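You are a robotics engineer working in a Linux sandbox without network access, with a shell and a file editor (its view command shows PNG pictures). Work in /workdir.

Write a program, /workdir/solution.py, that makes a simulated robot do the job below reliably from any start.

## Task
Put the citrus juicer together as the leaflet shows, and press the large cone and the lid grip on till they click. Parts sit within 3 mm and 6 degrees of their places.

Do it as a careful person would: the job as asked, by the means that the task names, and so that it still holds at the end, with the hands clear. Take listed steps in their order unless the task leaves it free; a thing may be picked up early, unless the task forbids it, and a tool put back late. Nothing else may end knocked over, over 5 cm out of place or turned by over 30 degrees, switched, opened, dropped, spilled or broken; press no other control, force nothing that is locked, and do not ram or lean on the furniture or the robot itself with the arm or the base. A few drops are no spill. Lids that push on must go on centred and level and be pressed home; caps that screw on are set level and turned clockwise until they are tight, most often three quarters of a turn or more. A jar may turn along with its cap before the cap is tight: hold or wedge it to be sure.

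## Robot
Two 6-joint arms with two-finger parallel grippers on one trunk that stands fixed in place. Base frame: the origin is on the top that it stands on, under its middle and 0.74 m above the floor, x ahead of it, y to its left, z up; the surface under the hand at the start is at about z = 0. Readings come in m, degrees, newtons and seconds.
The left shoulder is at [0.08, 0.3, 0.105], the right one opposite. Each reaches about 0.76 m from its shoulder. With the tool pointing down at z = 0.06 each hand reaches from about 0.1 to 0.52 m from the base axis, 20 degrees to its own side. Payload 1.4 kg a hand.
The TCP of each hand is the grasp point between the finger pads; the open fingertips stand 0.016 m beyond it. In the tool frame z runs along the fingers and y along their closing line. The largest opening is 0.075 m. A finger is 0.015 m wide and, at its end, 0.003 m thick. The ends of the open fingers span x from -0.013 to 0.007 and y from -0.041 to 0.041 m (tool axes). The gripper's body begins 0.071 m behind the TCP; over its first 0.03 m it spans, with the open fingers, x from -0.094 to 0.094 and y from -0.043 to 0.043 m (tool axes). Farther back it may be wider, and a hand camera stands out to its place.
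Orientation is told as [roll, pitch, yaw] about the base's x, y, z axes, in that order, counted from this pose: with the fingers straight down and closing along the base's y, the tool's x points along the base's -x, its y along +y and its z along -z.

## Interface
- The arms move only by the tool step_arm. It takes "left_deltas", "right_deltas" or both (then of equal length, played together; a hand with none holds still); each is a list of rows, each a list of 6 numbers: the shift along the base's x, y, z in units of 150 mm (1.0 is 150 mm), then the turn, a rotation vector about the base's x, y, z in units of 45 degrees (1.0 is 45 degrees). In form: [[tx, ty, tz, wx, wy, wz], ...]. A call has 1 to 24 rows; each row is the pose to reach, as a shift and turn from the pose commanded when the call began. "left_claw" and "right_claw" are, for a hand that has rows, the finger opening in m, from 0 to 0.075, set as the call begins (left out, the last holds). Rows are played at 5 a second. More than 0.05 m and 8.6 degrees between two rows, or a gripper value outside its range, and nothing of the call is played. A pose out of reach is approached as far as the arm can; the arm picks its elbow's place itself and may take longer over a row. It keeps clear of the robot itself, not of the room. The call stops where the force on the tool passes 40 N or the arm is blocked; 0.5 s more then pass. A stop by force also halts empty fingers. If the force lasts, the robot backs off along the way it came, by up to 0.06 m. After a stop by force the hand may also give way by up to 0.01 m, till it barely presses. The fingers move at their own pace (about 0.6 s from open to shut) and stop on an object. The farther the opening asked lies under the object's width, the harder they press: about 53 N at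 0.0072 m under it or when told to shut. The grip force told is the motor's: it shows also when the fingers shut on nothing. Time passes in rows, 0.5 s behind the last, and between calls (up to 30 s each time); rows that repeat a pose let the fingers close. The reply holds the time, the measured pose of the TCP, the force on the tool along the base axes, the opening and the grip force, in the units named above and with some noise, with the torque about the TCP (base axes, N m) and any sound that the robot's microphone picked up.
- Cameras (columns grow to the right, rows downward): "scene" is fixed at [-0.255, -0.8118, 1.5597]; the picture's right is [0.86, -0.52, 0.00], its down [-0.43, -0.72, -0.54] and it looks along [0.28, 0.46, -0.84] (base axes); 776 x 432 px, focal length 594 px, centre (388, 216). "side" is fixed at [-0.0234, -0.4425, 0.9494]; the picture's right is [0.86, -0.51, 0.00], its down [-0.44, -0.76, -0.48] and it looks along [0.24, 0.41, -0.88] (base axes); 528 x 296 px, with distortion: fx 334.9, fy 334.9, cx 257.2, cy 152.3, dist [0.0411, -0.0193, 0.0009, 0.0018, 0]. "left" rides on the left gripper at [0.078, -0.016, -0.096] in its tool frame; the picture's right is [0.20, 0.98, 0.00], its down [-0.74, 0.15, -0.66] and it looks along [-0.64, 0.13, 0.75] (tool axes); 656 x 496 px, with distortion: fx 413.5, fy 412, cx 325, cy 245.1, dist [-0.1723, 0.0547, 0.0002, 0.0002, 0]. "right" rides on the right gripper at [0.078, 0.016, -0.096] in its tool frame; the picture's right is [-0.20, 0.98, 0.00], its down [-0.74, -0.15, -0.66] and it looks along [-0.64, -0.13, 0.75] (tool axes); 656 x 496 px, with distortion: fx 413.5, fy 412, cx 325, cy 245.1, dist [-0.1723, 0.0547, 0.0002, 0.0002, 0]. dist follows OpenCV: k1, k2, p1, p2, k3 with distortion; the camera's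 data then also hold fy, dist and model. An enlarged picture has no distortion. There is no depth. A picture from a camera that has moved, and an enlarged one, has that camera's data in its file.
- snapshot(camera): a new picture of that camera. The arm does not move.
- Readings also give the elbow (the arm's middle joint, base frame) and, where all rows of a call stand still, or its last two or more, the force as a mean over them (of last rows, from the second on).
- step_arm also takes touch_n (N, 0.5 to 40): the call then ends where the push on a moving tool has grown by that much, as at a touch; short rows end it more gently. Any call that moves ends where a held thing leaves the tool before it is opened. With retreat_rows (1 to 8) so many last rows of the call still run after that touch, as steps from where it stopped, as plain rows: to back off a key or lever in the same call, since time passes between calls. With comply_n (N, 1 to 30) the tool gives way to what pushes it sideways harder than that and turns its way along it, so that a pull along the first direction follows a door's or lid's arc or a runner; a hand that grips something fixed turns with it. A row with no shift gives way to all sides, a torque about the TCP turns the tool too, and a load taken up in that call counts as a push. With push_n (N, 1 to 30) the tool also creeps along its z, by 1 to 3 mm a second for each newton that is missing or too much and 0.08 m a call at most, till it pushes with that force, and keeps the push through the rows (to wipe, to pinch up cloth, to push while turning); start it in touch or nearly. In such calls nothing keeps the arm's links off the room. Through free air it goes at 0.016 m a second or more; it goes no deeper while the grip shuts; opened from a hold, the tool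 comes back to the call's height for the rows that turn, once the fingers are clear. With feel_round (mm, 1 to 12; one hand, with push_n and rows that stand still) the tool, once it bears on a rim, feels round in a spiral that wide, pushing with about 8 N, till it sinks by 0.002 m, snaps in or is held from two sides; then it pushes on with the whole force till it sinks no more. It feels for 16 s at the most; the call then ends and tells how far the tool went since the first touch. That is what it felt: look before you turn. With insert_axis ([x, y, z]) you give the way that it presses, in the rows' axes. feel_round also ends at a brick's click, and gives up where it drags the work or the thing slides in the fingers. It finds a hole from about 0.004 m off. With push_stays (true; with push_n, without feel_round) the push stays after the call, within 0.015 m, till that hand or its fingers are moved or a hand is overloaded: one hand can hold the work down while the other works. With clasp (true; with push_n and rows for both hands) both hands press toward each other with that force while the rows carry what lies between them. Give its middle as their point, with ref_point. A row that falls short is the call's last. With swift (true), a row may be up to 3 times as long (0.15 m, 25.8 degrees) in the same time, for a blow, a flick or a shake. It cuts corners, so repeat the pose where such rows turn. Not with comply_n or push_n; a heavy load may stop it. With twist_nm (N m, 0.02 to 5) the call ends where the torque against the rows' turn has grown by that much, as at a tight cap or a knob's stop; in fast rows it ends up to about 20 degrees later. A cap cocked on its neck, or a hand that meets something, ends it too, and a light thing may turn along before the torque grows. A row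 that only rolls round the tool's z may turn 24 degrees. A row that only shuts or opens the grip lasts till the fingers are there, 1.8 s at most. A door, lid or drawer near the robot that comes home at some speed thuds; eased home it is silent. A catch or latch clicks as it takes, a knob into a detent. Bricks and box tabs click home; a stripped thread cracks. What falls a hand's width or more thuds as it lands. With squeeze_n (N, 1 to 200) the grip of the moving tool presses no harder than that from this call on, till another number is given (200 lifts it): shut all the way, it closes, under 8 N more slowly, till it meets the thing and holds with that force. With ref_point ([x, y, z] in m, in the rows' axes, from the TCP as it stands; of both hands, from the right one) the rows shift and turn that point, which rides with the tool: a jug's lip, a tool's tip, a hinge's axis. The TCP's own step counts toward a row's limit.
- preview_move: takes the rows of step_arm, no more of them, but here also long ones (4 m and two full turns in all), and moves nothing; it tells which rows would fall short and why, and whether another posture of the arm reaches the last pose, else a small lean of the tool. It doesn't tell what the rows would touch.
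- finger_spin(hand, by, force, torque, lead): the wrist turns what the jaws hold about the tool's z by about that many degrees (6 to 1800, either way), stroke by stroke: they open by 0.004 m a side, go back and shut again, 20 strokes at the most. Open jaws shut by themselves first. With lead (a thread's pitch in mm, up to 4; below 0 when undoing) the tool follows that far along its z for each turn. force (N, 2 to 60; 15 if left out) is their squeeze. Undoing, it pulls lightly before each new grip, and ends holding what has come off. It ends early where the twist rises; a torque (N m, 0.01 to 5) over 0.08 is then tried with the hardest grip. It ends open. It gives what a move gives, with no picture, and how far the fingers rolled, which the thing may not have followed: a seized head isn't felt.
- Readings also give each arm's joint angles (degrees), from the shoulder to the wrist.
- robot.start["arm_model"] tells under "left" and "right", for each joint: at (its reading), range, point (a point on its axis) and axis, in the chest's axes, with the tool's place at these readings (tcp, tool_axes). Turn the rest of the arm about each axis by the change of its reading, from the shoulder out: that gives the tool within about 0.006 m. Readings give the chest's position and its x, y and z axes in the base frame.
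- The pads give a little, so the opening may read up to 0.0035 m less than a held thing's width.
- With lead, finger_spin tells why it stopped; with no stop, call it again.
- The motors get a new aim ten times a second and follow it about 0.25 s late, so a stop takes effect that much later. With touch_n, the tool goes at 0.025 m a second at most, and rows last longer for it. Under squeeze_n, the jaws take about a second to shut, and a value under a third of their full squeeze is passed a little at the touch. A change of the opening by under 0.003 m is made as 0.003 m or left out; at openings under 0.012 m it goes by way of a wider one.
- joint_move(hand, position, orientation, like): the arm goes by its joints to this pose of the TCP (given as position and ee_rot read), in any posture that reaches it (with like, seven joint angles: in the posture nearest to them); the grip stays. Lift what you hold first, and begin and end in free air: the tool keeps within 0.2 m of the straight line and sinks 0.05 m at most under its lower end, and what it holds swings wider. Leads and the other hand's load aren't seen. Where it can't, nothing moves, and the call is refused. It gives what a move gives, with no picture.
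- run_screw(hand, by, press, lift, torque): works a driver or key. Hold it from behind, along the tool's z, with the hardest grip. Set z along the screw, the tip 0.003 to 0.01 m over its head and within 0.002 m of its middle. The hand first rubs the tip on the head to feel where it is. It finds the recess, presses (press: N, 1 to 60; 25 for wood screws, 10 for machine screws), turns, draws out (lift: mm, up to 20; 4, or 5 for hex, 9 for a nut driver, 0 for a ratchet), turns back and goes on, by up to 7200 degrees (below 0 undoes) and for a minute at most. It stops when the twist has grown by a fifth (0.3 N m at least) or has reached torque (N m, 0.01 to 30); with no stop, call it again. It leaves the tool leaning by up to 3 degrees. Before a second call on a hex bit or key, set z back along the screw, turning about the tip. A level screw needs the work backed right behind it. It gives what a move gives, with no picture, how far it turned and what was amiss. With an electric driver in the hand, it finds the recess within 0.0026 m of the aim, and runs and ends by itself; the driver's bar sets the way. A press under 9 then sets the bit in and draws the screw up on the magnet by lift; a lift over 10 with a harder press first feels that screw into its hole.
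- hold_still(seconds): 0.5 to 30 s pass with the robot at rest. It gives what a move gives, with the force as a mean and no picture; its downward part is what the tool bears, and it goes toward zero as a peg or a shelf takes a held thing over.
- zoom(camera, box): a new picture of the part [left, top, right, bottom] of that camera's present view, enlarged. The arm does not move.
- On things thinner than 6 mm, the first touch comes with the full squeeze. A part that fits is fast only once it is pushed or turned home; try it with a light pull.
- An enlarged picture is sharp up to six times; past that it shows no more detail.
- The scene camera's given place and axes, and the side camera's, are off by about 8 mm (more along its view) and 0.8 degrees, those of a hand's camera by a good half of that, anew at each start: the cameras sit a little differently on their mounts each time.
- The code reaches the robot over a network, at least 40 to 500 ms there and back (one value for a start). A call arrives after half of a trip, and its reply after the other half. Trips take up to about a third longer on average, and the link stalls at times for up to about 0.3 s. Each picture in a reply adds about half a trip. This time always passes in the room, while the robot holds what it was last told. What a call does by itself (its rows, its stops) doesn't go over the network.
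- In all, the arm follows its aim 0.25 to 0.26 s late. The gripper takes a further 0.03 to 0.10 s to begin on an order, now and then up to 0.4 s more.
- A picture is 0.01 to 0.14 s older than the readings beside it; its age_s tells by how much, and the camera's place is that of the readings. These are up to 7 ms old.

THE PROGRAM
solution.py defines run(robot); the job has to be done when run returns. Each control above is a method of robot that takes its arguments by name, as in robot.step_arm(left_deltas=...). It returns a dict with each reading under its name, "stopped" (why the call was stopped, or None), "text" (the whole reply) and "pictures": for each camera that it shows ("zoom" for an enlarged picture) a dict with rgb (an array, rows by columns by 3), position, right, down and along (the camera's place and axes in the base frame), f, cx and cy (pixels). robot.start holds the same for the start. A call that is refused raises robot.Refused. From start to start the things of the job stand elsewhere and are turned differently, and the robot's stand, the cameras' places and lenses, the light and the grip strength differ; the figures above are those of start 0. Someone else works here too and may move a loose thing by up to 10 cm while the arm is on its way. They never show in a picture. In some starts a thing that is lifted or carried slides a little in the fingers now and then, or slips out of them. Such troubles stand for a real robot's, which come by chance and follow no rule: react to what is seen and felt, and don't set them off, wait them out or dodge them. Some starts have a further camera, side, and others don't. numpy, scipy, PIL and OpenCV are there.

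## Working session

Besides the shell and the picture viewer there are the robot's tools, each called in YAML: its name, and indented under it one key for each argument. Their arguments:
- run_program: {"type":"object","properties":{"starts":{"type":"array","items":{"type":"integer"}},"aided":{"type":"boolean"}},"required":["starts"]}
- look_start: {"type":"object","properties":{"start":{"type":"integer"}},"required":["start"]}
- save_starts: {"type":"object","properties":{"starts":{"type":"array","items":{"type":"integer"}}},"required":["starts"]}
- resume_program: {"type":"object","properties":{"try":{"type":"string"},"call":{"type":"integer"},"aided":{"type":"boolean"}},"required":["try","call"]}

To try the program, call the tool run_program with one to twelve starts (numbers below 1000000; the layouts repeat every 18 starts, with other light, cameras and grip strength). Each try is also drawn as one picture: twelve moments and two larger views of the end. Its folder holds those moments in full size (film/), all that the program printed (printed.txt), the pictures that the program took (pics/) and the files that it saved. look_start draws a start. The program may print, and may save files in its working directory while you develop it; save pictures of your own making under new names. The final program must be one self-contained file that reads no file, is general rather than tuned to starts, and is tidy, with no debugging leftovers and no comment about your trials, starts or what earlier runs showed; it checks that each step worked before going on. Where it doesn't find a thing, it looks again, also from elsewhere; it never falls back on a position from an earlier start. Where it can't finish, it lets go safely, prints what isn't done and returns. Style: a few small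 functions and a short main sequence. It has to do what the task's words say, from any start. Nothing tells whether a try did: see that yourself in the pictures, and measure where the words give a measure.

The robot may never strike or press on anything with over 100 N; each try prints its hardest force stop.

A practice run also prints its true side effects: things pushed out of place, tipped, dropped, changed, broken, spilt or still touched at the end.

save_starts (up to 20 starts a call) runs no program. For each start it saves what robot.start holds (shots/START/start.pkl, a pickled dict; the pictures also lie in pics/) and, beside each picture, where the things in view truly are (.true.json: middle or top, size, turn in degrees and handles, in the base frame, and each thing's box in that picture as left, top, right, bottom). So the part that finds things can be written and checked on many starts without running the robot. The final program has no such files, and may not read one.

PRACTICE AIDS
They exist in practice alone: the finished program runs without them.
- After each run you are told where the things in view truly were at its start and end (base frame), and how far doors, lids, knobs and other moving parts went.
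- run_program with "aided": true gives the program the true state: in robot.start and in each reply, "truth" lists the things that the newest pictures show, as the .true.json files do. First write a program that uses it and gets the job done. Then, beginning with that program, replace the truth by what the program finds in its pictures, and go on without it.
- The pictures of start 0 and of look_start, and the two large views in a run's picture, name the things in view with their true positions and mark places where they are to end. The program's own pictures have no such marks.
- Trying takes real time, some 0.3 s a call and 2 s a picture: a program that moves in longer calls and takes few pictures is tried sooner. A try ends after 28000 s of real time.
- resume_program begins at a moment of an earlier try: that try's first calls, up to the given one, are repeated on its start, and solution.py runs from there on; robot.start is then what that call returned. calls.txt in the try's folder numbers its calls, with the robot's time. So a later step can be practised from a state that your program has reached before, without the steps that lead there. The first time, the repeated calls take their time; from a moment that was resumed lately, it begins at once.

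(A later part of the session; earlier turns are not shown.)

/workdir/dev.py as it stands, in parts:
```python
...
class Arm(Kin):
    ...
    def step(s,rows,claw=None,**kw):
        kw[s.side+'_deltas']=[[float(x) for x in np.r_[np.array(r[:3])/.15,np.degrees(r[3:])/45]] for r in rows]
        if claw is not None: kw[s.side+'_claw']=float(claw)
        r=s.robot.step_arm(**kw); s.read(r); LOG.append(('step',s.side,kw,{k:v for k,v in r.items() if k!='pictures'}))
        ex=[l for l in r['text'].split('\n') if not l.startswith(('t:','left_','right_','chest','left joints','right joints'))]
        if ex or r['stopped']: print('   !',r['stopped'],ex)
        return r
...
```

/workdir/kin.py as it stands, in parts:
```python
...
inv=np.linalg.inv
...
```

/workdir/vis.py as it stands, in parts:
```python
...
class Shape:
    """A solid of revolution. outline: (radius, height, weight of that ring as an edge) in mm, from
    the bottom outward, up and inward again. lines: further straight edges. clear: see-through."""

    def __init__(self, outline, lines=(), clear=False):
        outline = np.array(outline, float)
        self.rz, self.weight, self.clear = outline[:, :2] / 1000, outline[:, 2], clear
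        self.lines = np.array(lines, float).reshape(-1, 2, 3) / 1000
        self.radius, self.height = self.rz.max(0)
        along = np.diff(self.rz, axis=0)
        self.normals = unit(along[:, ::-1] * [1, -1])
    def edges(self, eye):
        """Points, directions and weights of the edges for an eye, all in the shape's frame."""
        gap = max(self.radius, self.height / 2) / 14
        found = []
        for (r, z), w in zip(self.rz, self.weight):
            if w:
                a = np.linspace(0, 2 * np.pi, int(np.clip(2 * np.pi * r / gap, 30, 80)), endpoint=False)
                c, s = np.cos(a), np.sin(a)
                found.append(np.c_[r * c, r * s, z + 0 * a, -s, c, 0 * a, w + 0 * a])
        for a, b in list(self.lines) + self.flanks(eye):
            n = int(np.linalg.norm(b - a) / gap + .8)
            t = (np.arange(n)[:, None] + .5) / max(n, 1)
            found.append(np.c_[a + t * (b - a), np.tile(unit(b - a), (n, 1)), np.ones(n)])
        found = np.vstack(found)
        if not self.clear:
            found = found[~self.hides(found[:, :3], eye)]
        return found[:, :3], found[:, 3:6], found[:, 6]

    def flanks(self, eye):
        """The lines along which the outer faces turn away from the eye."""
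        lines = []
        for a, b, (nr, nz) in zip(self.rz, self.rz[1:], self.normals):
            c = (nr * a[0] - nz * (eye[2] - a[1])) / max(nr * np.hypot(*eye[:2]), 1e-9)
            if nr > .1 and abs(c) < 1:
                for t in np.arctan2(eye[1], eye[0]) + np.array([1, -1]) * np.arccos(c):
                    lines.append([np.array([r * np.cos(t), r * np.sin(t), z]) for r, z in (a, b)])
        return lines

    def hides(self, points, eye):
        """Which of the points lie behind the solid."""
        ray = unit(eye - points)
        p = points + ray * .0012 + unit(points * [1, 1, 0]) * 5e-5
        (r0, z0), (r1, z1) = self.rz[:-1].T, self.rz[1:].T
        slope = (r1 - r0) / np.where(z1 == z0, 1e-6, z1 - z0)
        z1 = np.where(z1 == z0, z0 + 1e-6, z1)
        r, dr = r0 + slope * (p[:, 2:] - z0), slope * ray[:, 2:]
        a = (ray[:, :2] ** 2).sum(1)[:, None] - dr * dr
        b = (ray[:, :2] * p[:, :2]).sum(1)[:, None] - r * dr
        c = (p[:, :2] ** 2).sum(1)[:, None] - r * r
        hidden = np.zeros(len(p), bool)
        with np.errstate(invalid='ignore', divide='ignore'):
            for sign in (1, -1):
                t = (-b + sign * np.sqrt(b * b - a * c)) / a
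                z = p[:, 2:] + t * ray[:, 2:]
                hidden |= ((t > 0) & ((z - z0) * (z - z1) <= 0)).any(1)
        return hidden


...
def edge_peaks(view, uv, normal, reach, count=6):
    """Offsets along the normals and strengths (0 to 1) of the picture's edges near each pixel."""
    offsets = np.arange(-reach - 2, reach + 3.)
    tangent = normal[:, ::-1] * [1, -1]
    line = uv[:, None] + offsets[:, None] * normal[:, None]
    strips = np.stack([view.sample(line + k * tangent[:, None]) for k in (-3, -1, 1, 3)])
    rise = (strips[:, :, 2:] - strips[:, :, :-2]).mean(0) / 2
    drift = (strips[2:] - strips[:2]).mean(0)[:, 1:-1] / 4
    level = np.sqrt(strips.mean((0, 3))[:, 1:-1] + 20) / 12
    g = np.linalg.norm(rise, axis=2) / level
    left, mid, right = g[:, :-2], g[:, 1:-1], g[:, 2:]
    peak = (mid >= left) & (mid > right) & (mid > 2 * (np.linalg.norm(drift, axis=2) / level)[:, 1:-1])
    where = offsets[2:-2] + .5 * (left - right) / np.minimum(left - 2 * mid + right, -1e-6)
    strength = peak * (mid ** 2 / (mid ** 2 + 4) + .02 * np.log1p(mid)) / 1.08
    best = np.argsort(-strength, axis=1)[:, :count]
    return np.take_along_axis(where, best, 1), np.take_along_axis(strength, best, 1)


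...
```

View /workdir/v/a.png

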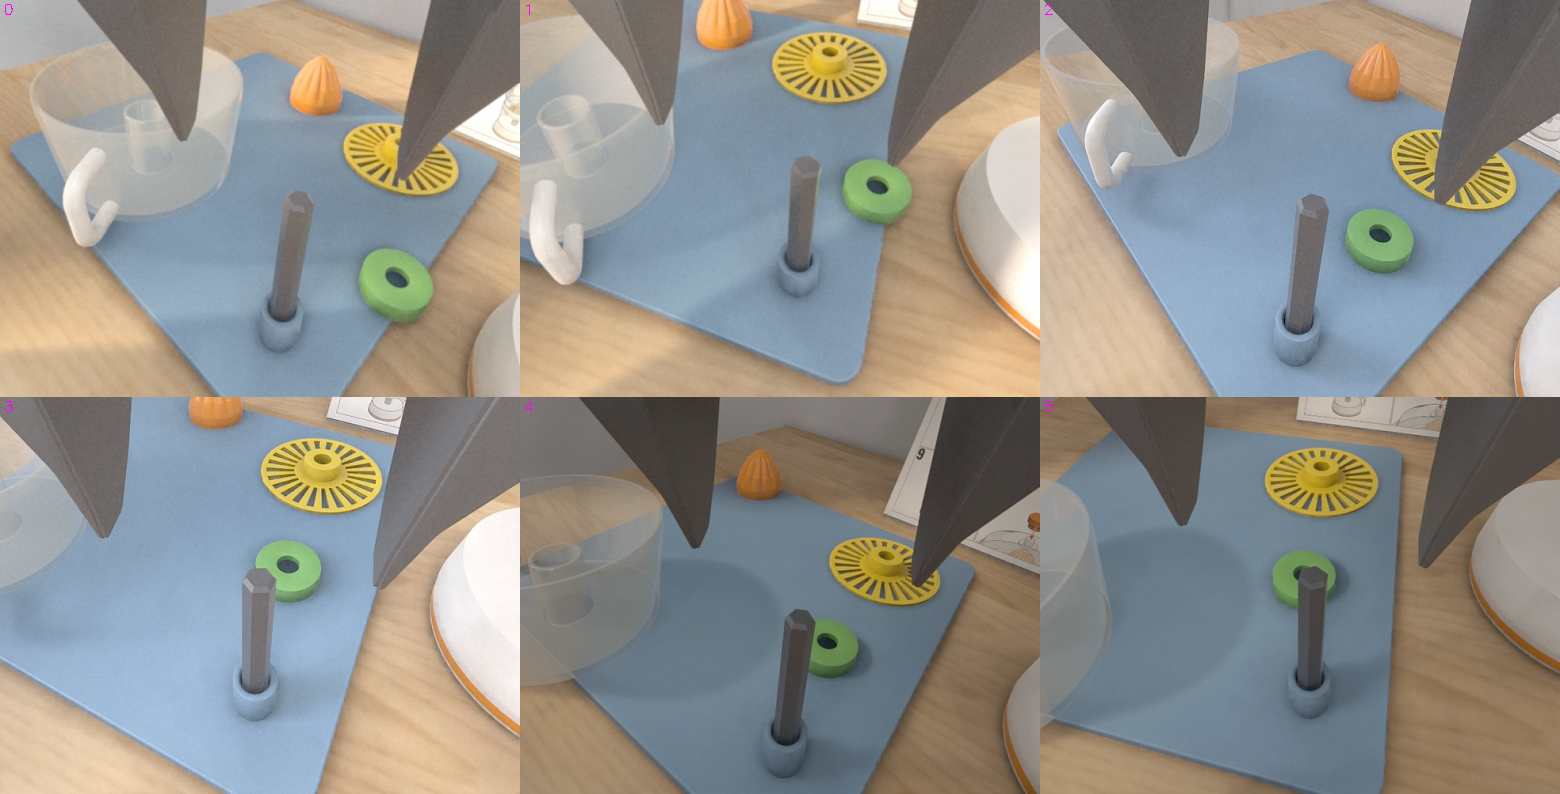

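```bash
mkdir -p /workdir/src; cd /workdir/src; cat > a_geometry.py <<'E'
"""Put the citrus juicer together with two arms.

Every part is found by fitting its outline to the pictures of the hand cameras. One Kalman filter
holds the parts' poses and the errors of the arms' readings. One arm carries each part to the
juicer while the other watches from the side; the part is lined up by both cameras, lowered by
touch, and checked before the next one is fetched.
"""
import itertools
from collections import namedtuple

import cv2
import numpy as np
from numpy.linalg import inv, norm
from scipy.linalg import block_diag
from scipy.spatial import ConvexHull
from scipy.spatial.transform import Rotation

X, Y, Z = np.eye(3)
DEG = np.pi / 180
RANDOM = np.random.default_rng(0)


class Setback(Exception):
    """A step did not work out."""


# ---------------------------------------------------------------- geometry

def unit(v):
    return v / np.maximum(norm(v, axis=-1, keepdims=True), 1e-12)


def skew(v):
    return np.cross(np.eye(3), np.asarray(v)[..., None, :])


def pose(turn=(0, 0, 0), shift=(0, 0, 0)):
    """4 x 4 poses from rotation vectors and shifts."""
    turn, shift = np.broadcast_arrays(np.asarray(turn, float), shift)
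    k, angle = skew(unit(turn)), norm(turn, axis=-1)[..., None, None]
    at = np.zeros(turn.shape[:-1] + (4, 4))
    at[..., :3, :3] = np.eye(3) + np.sin(angle) * k + (1 - np.cos(angle)) * k @ k
    at[..., :3, 3], at[..., 3, 3] = shift, 1
    return at


def framed(axes, origin):
    """The pose with these three axes."""
    return pose(Rotation.from_matrix(np.transpose(axes)).as_rotvec(), origin)


def raised(at, height):
    return pose(shift=np.multiply.outer(height, Z)) @ at


def apply(at, points):
    return points @ at[:3, :3].T + at[:3, 3]


def change(before, after):
    """Shifts and rotation vectors that lead from poses to poses."""
    turn = after[..., :3, :3] @ before[..., :3, :3].swapaxes(-1, -2)
    turn = Rotation.from_matrix(turn.reshape(-1, 3, 3)).as_rotvec().reshape(turn.shape[:-1])
    return np.concatenate([after[..., :3, 3] - before[..., :3, 3], turn], -1)


def changed(at, step, centre=None):
    """The pose after shifts and turns about a point, by default its origin."""
    centre = at[:3, 3] if centre is None else centre
    return pose(step[..., 3:], centre + step[..., :3]) @ pose(shift=-centre) @ at


def adjoint(at):
    """Maps a small shift and turn in a frame's own axes to the world's axes and origin."""
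    turn = at[:3, :3]
    return np.block([[turn, skew(at[:3, 3]) @ turn], [np.zeros((3, 3)), turn]])


def angle_between(a, b):
    return np.arctan2(norm(np.cross(a, b)), a @ b)


def turn_between(a, b):
    return unit(np.cross(a, b)) * angle_between(a, b)


def pointing(bearing, tilt):
    """Tool poses whose fingers lean by tilt from straight down toward a bearing."""
    return pose(np.multiply.outer(bearing, Z)) @ pose(np.multiply.outer(np.pi - tilt, Y))


def grid(*values):
    """All combinations of the values, one array for each."""
    return [a.ravel() for a in np.meshgrid(*values, indexing='ij')]


class Solid:
    """The convex hull of some corners."""

    def __init__(self, corners):
        hull = ConvexHull(corners)
        self.corners, self.planes = corners[hull.vertices], np.unique(hull.equations.round(6), axis=0)

    def gaps(self, points):
        return (points @ self.planes[:, :3].T + self.planes[:, 3]).max(-1)

    def hides(self, points, eye):
        near, far = (p @ self.planes[:, :3].T + self.planes[:, 3] - .001 for p in (points, eye))
        cut = near / np.where(near == far, 1e-9, near - far)
        enter = np.where(near > 0, np.where(far < 0, cut, 2), 0).max(-1)
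        return enter < np.where((far > 0) & (near <= 0), cut, 1).min(-1)


def box(*spans):
    return Solid(np.column_stack(grid(*spans)) / 1000)


class Shape:
    """A solid of revolution. outline: (radius, height, weight of that ring as an edge) in mm, from
    the bottom outward, up and inward again. lines: further edges, as (weight, chain of points)."""

    def __init__(self, outline, lines=(), clear=False, smooth=True):
        outline = np.array(outline, float)
        self.rz, self.weights = outline[:, :2] / 1000, outline[:, 2]
        self.clear, self.smooth = clear, smooth
        self.radius, self.height = self.rz.max(0)
        self.size = max(self.radius, self.height / 2)
        self.normals = unit(np.diff(self.rz, axis=0)[:, ::-1] * [1, -1])
        chains = [(weight, np.array(chain) / 1000) for weight, chain in lines]
        self.lines = [(weight, a, b) for weight, chain in chains for a, b in zip(chain, chain[1:])]
        self.skin = self.surface()

    def surface(self):
        """Points all over the shape."""
        rz = np.vstack([np.linspace(a, b, int(norm(b - a) / .008) + 2)[:-1]
                        for a, b in zip(self.rz, self.rz[1:])])
        rings = [self.ring(r, z, int(r * 700) + 6, 0)[:, :3] for r, z in rz]
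        return np.vstack(rings + [np.linspace(a, b, 5) for _, a, b in self.lines])

    @staticmethod
    def ring(r, z, count, weight):
        a = np.linspace(0, 2 * np.pi, count, endpoint=False)
        c, s, one = np.cos(a), np.sin(a), np.ones(count)
        return np.c_[r * c, r * s, z * one, -s, c, 0 * one, weight * one]

    def edges(self, eye):
        """Points, directions and weights of the edges for an eye, all in the shape's frame."""
        gap = self.size / 14
        found = [self.ring(r, z, int(np.clip(2 * np.pi * r / gap, 30, 80)), weight)
                 for (r, z), weight in zip(self.rz, self.weights) if weight]
        for weight, a, b in self.lines + (self.flanks(eye) if self.smooth else []):
            count = max(int(norm(b - a) / gap + .8), 2)
            along = (np.arange(count)[:, None] + .5) / count
            found.append(np.c_[a + along * (b - a), np.tile(np.r_[unit(b - a), weight], (count, 1))])
        found = np.vstack(found)
        if not self.clear:
            found = found[~self.hides(found[:, :3], eye)]
        return found[:, :3], found[:, 3:6], found[:, 6]

    def flanks(self, eye):
        """The lines along which the outer faces turn away from the eye."""
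        lines = []
        for a, b, (nr, nz) in zip(self.rz, self.rz[1:], self.normals):
            c = (nr * a[0] - nz * (eye[2] - a[1])) / max(nr * np.hypot(*eye[:2]), 1e-9)
            if nr > .1 and abs(c) < 1:
                for t in np.arctan2(eye[1], eye[0]) + np.array([1, -1]) * np.arccos(c):
                    lines.append((1, *(np.array([r * np.cos(t), r * np.sin(t), z]) for r, z in (a, b))))
        return lines

    def hides(self, points, eye):
        """Which of the points lie behind the solid."""
        ray = unit(eye - points)
        p = points + ray * .0012 + unit(points * [1, 1, 0]) * 5e-5
        (r0, z0), (r1, z1) = self.rz[:-1].T, self.rz[1:].T
        z1 = np.where(z1 == z0, z0 + 1e-6, z1)
        slope = (r1 - r0) / (z1 - z0)
        r, dr = r0 + slope * (p[:, 2:] - z0), slope * ray[:, 2:]
        a = (ray[:, :2] ** 2).sum(1)[:, None] - dr * dr
        b = (ray[:, :2] * p[:, :2]).sum(1)[:, None] - r * dr
        c = (p[:, :2] ** 2).sum(1)[:, None] - r * r
        hidden = np.zeros(len(p), bool)
        with np.errstate(invalid='ignore', divide='ignore'):
            for sign in (1, -1):
                t = (-b + sign * np.sqrt(b * b - a * c)) / a
                z = p[:, 2:] + t * ray[:, 2:]
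                hidden |= ((t > 0) & ((z - z0) * (z - z1) <= 0)).any(1)
        return hidden

    def middle(self, at):
        return apply(at, Z * self.height / 2)


E
cat > b_parts.py <<'E'
# ---------------------------------------------------------------- the parts and the hand (mm)

def hexagon(across, z):
    corners = np.arange(30, 391, 60) * DEG
    return np.c_[np.cos(corners), np.sin(corners), np.ones(7)] * [across / 3 ** .5, across / 3 ** .5, z]


BASE = Shape([(0, 0, 0), (73, 0, 0), (73.6, 3, 1), (74.4, 10, 1), (75, 19, 0), (68.7, 55.3, 1),
              (12.7, 55.3, 1), (12.7, 73.4, 0), (11.5, 75, .5), (0, 75, 0)])
SOCKET = Shape([(0, 0, 0), (12.7, 0, 1), (12.7, 18.1, .3), (11.5, 19.7, .5), (0, 19.7, 0)],
               lines=[(2, hexagon(13, 19.7))])
SHAFT = Shape([(0, 0, 0), (6, 3, 0), (6, 105, 0), (4, 108, 0), (0, 108, 0)], smooth=False,
              lines=[(1, pair) for pair in zip(hexagon(12, 3)[:6], hexagon(12, 105))]
              + [(1, hexagon(8, 108)), (1, hexagon(12, 105))])
HOLDER = Shape([(0, 0, 0), (10.5, 0, 1), (10.5, 25, 1), (7.5, 25, 0), (7.5, 0, 0)])
JUG = Shape([(14.4, 0, .3), (66.1, 0, 1), (76.5, 84.5, 1), (74.1, 84.5, 1), (63.6, 3.8, 1),
             (17.2, 3.8, .5), (17.2, 53.6, 1), (14.4, 53.6, .5)], clear=True)
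COLLAR = Shape([(0, 0, 0), (22.5, 0, 1), (22.5, 12.8, 1), (7.85, 12.8, 1), (7.85, 8.3, 1)])
STRAINER = Shape([(7.6, 0, 0), (61.4, 0, 1), (72, 14, 0), (72, 20.4, 0), (79.5, 20.4, 1), (79.5, 40, 1),
                  (76.5, 40, 1), (76.5, 26.4, .5), (68.9, 25, 0), (68.9, 13, .5), (59, 2.8, 0),
                  (7.6, 2.8, 1), (7.6, 0, 0)])
DISC = Shape([(0, 0, 0), (54, 0, 1), (54, 2.4, 1), (16, 2.6, .5), (16, 16.5, 1), (7.7, 16.5, 1), (7.7, 0, 0)])
SMALL_CONE = Shape([(0, 0, 0), (27.5, 0, 1), (27.5, 2.5, 1), (21.5, 2.5, .3), (21.4, 11.5, 0), (19, 24.4, 0),
                    (10.7, 39.6, 0), (3.3, 46.2, 0), (0, 46.2, 0)])
LARGE_CONE = Shape([(0, 0, 0), (29.5, 0, 1), (29.5, 11.2, .3), (25.8, 27.7, 0), (15.5, 47.3, 0),
                    (2.8, 58.4, 0), (0, 58.4, 0)])
LID = Shape([(80.5, 0, 0), (83.5, .3, 1), (83.5, 10.1, 1), (76.4, 12.9, .5), (66.2, 40.5, .5), (40, 57.6, .5),
             (15.1, 58.5, 0), (15.1, 60.8, 1), (6.7, 60.8, .5), (6.7, 74, 1), (0, 74, 0)])
GRIP = Shape([(0, 0, 0), (12.1, 0, 1), (12.1, 7, 0), (13.2, 7, .5), (16.6, 11.7, 1), (16.6, 21.8, 1),
              (0, 21.8, 0)])

# pinch: radius, height and width of the place where it is held. host: the part that it goes onto.
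# entry, seat: heights of its foot over the base's foot where it meets its host and where it ends.
Design = namedtuple('Design', 'name shape pinch host entry seat click')
STEPS = [Design('drive shaft', SHAFT, (0, .085, .012), 'socket', .075, .055, False),
         Design('jug', JUG, (0, .043, .0344), 'drive shaft', .163, .0553, False),
         Design('collar', COLLAR, (0, .009, .045), 'drive shaft', .163, .103, False),
         Design('strainer', STRAINER, (.078, .035, .003), 'drive shaft', .163, .1194, False),
         Design('pulp disc', DISC, (0, .0116, .032), 'drive shaft', .163, .1222, False),
         Design('small cone', SMALL_CONE, (0, .0115, .043), 'drive shaft', .163, .1387, False),
         Design('large cone', LARGE_CONE, (0, .009, .059), 'small cone', .185, .1412, True),
         Design('lid', LID, (0, .07, .0134), 'strainer', .2, .153, False),
         Design('lid grip', GRIP, (0, .017, .0332), 'lid', .227, .214, True)]

FINGER_EDGE = np.array([(6.5, 18.3, -38), (6.2, 7.55, -11.7), (5.9, 2.8, 15.7), (5.5, .2, 16), (-5.4, .2, 15.9),
                        (-18.2, .2, 1.5), (-50, 2.2, -35)])
OPEN_FINGERS = Shape([(0, -20, 0), (20, 0, 0)], clear=True, smooth=False,
                     lines=[(1, (FINGER_EDGE + [0, 37.5, 0]) * [1, side, 1]) for side in (1, -1)])
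FINGER = np.array([(6, 0, 16), (6, 3, 16), (-6, 0, 16), (-6, 3, 16), (7, 17, -38), (-50, 15, -38),
                   (8, 0, -71), (8, 24, -71), (-82, 0, -71), (-82, 24, -71)]) / 1000
FINGERS = [Solid(FINGER * [1, side, 1]) for side in (1, -1)]
HAND = [box((-94, 10), (-50, 50), (-101, -69)), box((-80, -8), (-35, 35), (-140, -100)),
        box((-125, 0), (-50, 50), (-280, -135))]
CAMERA = [box((-15, 15), (-15, 15), (-22, 6))]
PAD = .011
WIDEST = .075


E
cat > c_vision.py <<'E'
# ---------------------------------------------------------------- fitting shapes to pictures

class View:
    """A pinhole camera, the things that may stand in its way, and perhaps its picture."""

    def __init__(self, at, f, centre, size, rgb=None):
        self.at, self.f, self.centre, self.size, self.rgb = at, f, np.array(centre), np.array(size), rgb
        self.blockers = []
        if rgb is not None:
            self.smooth = cv2.GaussianBlur(rgb.astype(np.float32), (0, 0), 1.)

    def project(self, points):
        local = apply(inv(self.at), points)
        return self.centre + self.f * local[..., :2] / np.maximum(local[..., 2:], .001)

    def ray(self, uv):
        """The step toward a pixel for one unit of depth."""
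        return self.at[:3, :3] @ np.r_[(uv - self.centre) / self.f, 1]

    def depth(self, point):
        return (point - self.at[:3, 3]) @ self.at[:3, 2]

    def shows(self, points):
        uv = self.project(points)
        free = ((uv >= 3) & (uv < self.size - 4)).all(1)
        for solid, at in self.blockers:
            back = inv(at)
            free[free] = ~solid.hides(apply(back, points[free]), apply(back, self.at[:3, 3]))
        return free

    def sample(self, uv):
        return cv2.remap(self.smooth, uv.astype(np.float32), None, cv2.INTER_LINEAR,
                         borderMode=cv2.BORDER_REPLICATE)

    def edges(self, shape, at):
        """The edges of a shape that the view shows: pixels, normals, weights, and how far each
        moves along its normal for a shift and a turn of the shape about its middle."""
        points, ways, weights = shape.edges(apply(inv(at), self.at[:3, 3]))
        points, ways = apply(at, points), ways @ at[:3, :3].T
        free = self.shows(points)
        points, ways, weights = points[free], ways[free], weights[free]
        uv = self.project(points)
        tangent = (self.project(points + 1e-5 * ways) - uv) / 1e-5
        normal = unit(tangent[:, ::-1] * [1, -1])
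        pull = np.stack([((self.project(points + 1e-5 * e) - uv) * normal).sum(1) / 1e-5 for e in (X, Y, Z)], 1)
        weights = weights * np.minimum(1, 2 * norm(tangent, axis=1) / norm(pull, axis=1))
        return uv, normal, weights, np.c_[pull, np.cross(points - shape.middle(at), pull)]


def edge_peaks(view, uv, normal, reach, count):
    """Offsets along the normals and strengths (0 to 1) of the picture's edges near each pixel."""
    offsets = np.arange(-reach - 2, reach + 3.)
    tangent = normal[:, ::-1] * [1, -1]
    line = uv[:, None] + offsets[:, None] * normal[:, None]
    strips = np.stack([view.sample(line + k * tangent[:, None]) for k in (-3, -1, 1, 3)])
    level = np.sqrt(strips.mean((0, 3))[:, 1:-1] + 20) / 12
    rise = norm((strips[:, :, 2:] - strips[:, :, :-2]).mean(0), axis=2) / 2 / level
    drift = norm((strips[2:] - strips[:2]).mean(0)[:, 1:-1], axis=2) / 4 / level
    left, mid, right = rise[:, :-2], rise[:, 1:-1], rise[:, 2:]
    peak = (mid >= left) & (mid > right) & (mid > 2 * drift[:, 1:-1])
    where = offsets[2:-2] + .5 * (left - right) / np.minimum(left - 2 * mid + right, -1e-6)
    strength = peak * (mid ** 2 / (mid ** 2 + 4) + .02 * np.log1p(mid)) / 1.08
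    best = np.argsort(-strength, axis=1)[:, :count]
    return np.take_along_axis(where, best, 1), np.take_along_axis(strength, best, 1)


def agreement(moves, where, strength, width):
    """For trial moves of the edge points: the support by the best edge of the picture, and its offset."""
    support = strength * np.exp(-.5 * ((where - moves[..., None]) / width) ** 2)
    best = support.argmax(-1)[..., None]
    return support.max(-1), np.take_along_axis(np.broadcast_to(where, support.shape), best, -1)[..., 0]


Fit = namedtuple('Fit', 'score at cov')


def fit(view, shape, guess, doubt):
    """Fit a shape's edges to a view, from a guess with this covariance of shift and turn.
    The score is the share of the edges that were found."""
    root = np.linalg.cholesky(doubt)
    at, done, fine = guess, np.zeros(6), max(.8, view.f / 2500)
    for trials, scale in ((120, 1), (40, .3), (1, 0), (1, 0)):
        uv, normal, weight, pull = view.edges(shape, at)
        if weight.sum() < 10:
            return Fit(0, guess, doubt)
        pull = pull @ root
        play = np.percentile(norm(pull, axis=1), 80) * scale
        where, strength = edge_peaks(view, uv, normal, int(np.clip(2.5 * play, 4, 90)), 8 if scale else 3)
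        steps = RANDOM.normal(size=(trials, 6)) * scale * (np.arange(trials) > 0)[:, None]
        for width in np.geomspace(max(play / 3, 1.5 * fine), fine, 7):
            support, offset = agreement(steps @ pull.T, where, strength, width)
            w = support * weight / (3 * width) ** 2
            info = (w[:, None] * pull.T) @ pull + np.eye(6)
            steps = np.linalg.solve(info, ((w * offset) @ pull - done)[..., None])[..., 0]
        score = agreement(steps @ pull.T, where, strength, 1.3 * fine)[0] @ weight / weight.sum()
        best = np.argmax(score - .004 * ((steps + done) ** 2).sum(1))
        at, done = changed(at, root @ steps[best], shape.middle(at)), done + steps[best]
    return Fit(score[best], at, root @ inv(info[best]) @ root.T)


def edge_maps(view, scale):
    """For twelve directions, where the picture, shrunk by scale, has an edge across that direction."""
    small = cv2.resize(view.smooth, None, fx=scale, fy=scale, interpolation=cv2.INTER_AREA)
    gx, gy = (cv2.Sobel(small, cv2.CV_32F, i, 1 - i) / 8 for i in (1, 0))
    total = (gx * gx + gy * gy).sum(2)
    strength = total / (total + (small.mean(2) + 20) / 16)
    shares = (((gx * np.cos(a) + gy * np.sin(a)) ** 2).sum(2) / (total + 1e-6) for a in np.arange(12) * 15 * DEG)
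    return np.array([cv2.GaussianBlur(cv2.dilate(np.float32(share ** 8 * strength), np.ones((2, 2))), (0, 0), 1.)
                     for share in shares])


def direction_bins(normal):
    return np.round(np.arctan2(normal[..., 1], normal[..., 0]) / (15 * DEG)).astype(int) % 12


def likely_shifts(view, shape, guess, reach):
    """Three poses, shifted across the view by up to reach, at which the shape's edges match best."""
    uv, normal, weight, _ = view.edges(shape, guess)
    middle = shape.middle(guess)
    depth = view.depth(middle)
    if len(uv) < 12 or depth < .05:
        return []
    scale = min(1., 45 * depth / (view.f * shape.size))
    pad = int(reach * view.f / depth * scale) + 2
    maps = np.pad(edge_maps(view, scale), [(0, 0)] + [(pad + 1, pad + 1)] * 2, constant_values=.1)
    score = np.zeros((2 * pad + 1, 2 * pad + 1), np.float32)
    for (u, v), k, w in zip((uv * scale + 1).astype(int), direction_bins(normal), weight):
        score += w * maps[k, v:v + 2 * pad + 1, u:u + 2 * pad + 1]
    poses = []
    for _ in range(3):
        spot = cv2.minMaxLoc(score)[3]
        cv2.circle(score, spot, 6, 0, -1)
        ray = view.ray(view.project(middle) + (np.array(spot) - pad) / scale)
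        poses.append(pose(shift=view.at[:3, 3] + ray * depth - middle) @ guess)
    return poses


def loose(shift, turn):
    """Covariance of a pose that is known this well."""
    return np.diag(np.r_[[shift] * 3, [turn] * 3] ** 2)


def best_fit(fits):
    return max(fits, key=lambda found: found.score)


E
```

```text
(no output)
```

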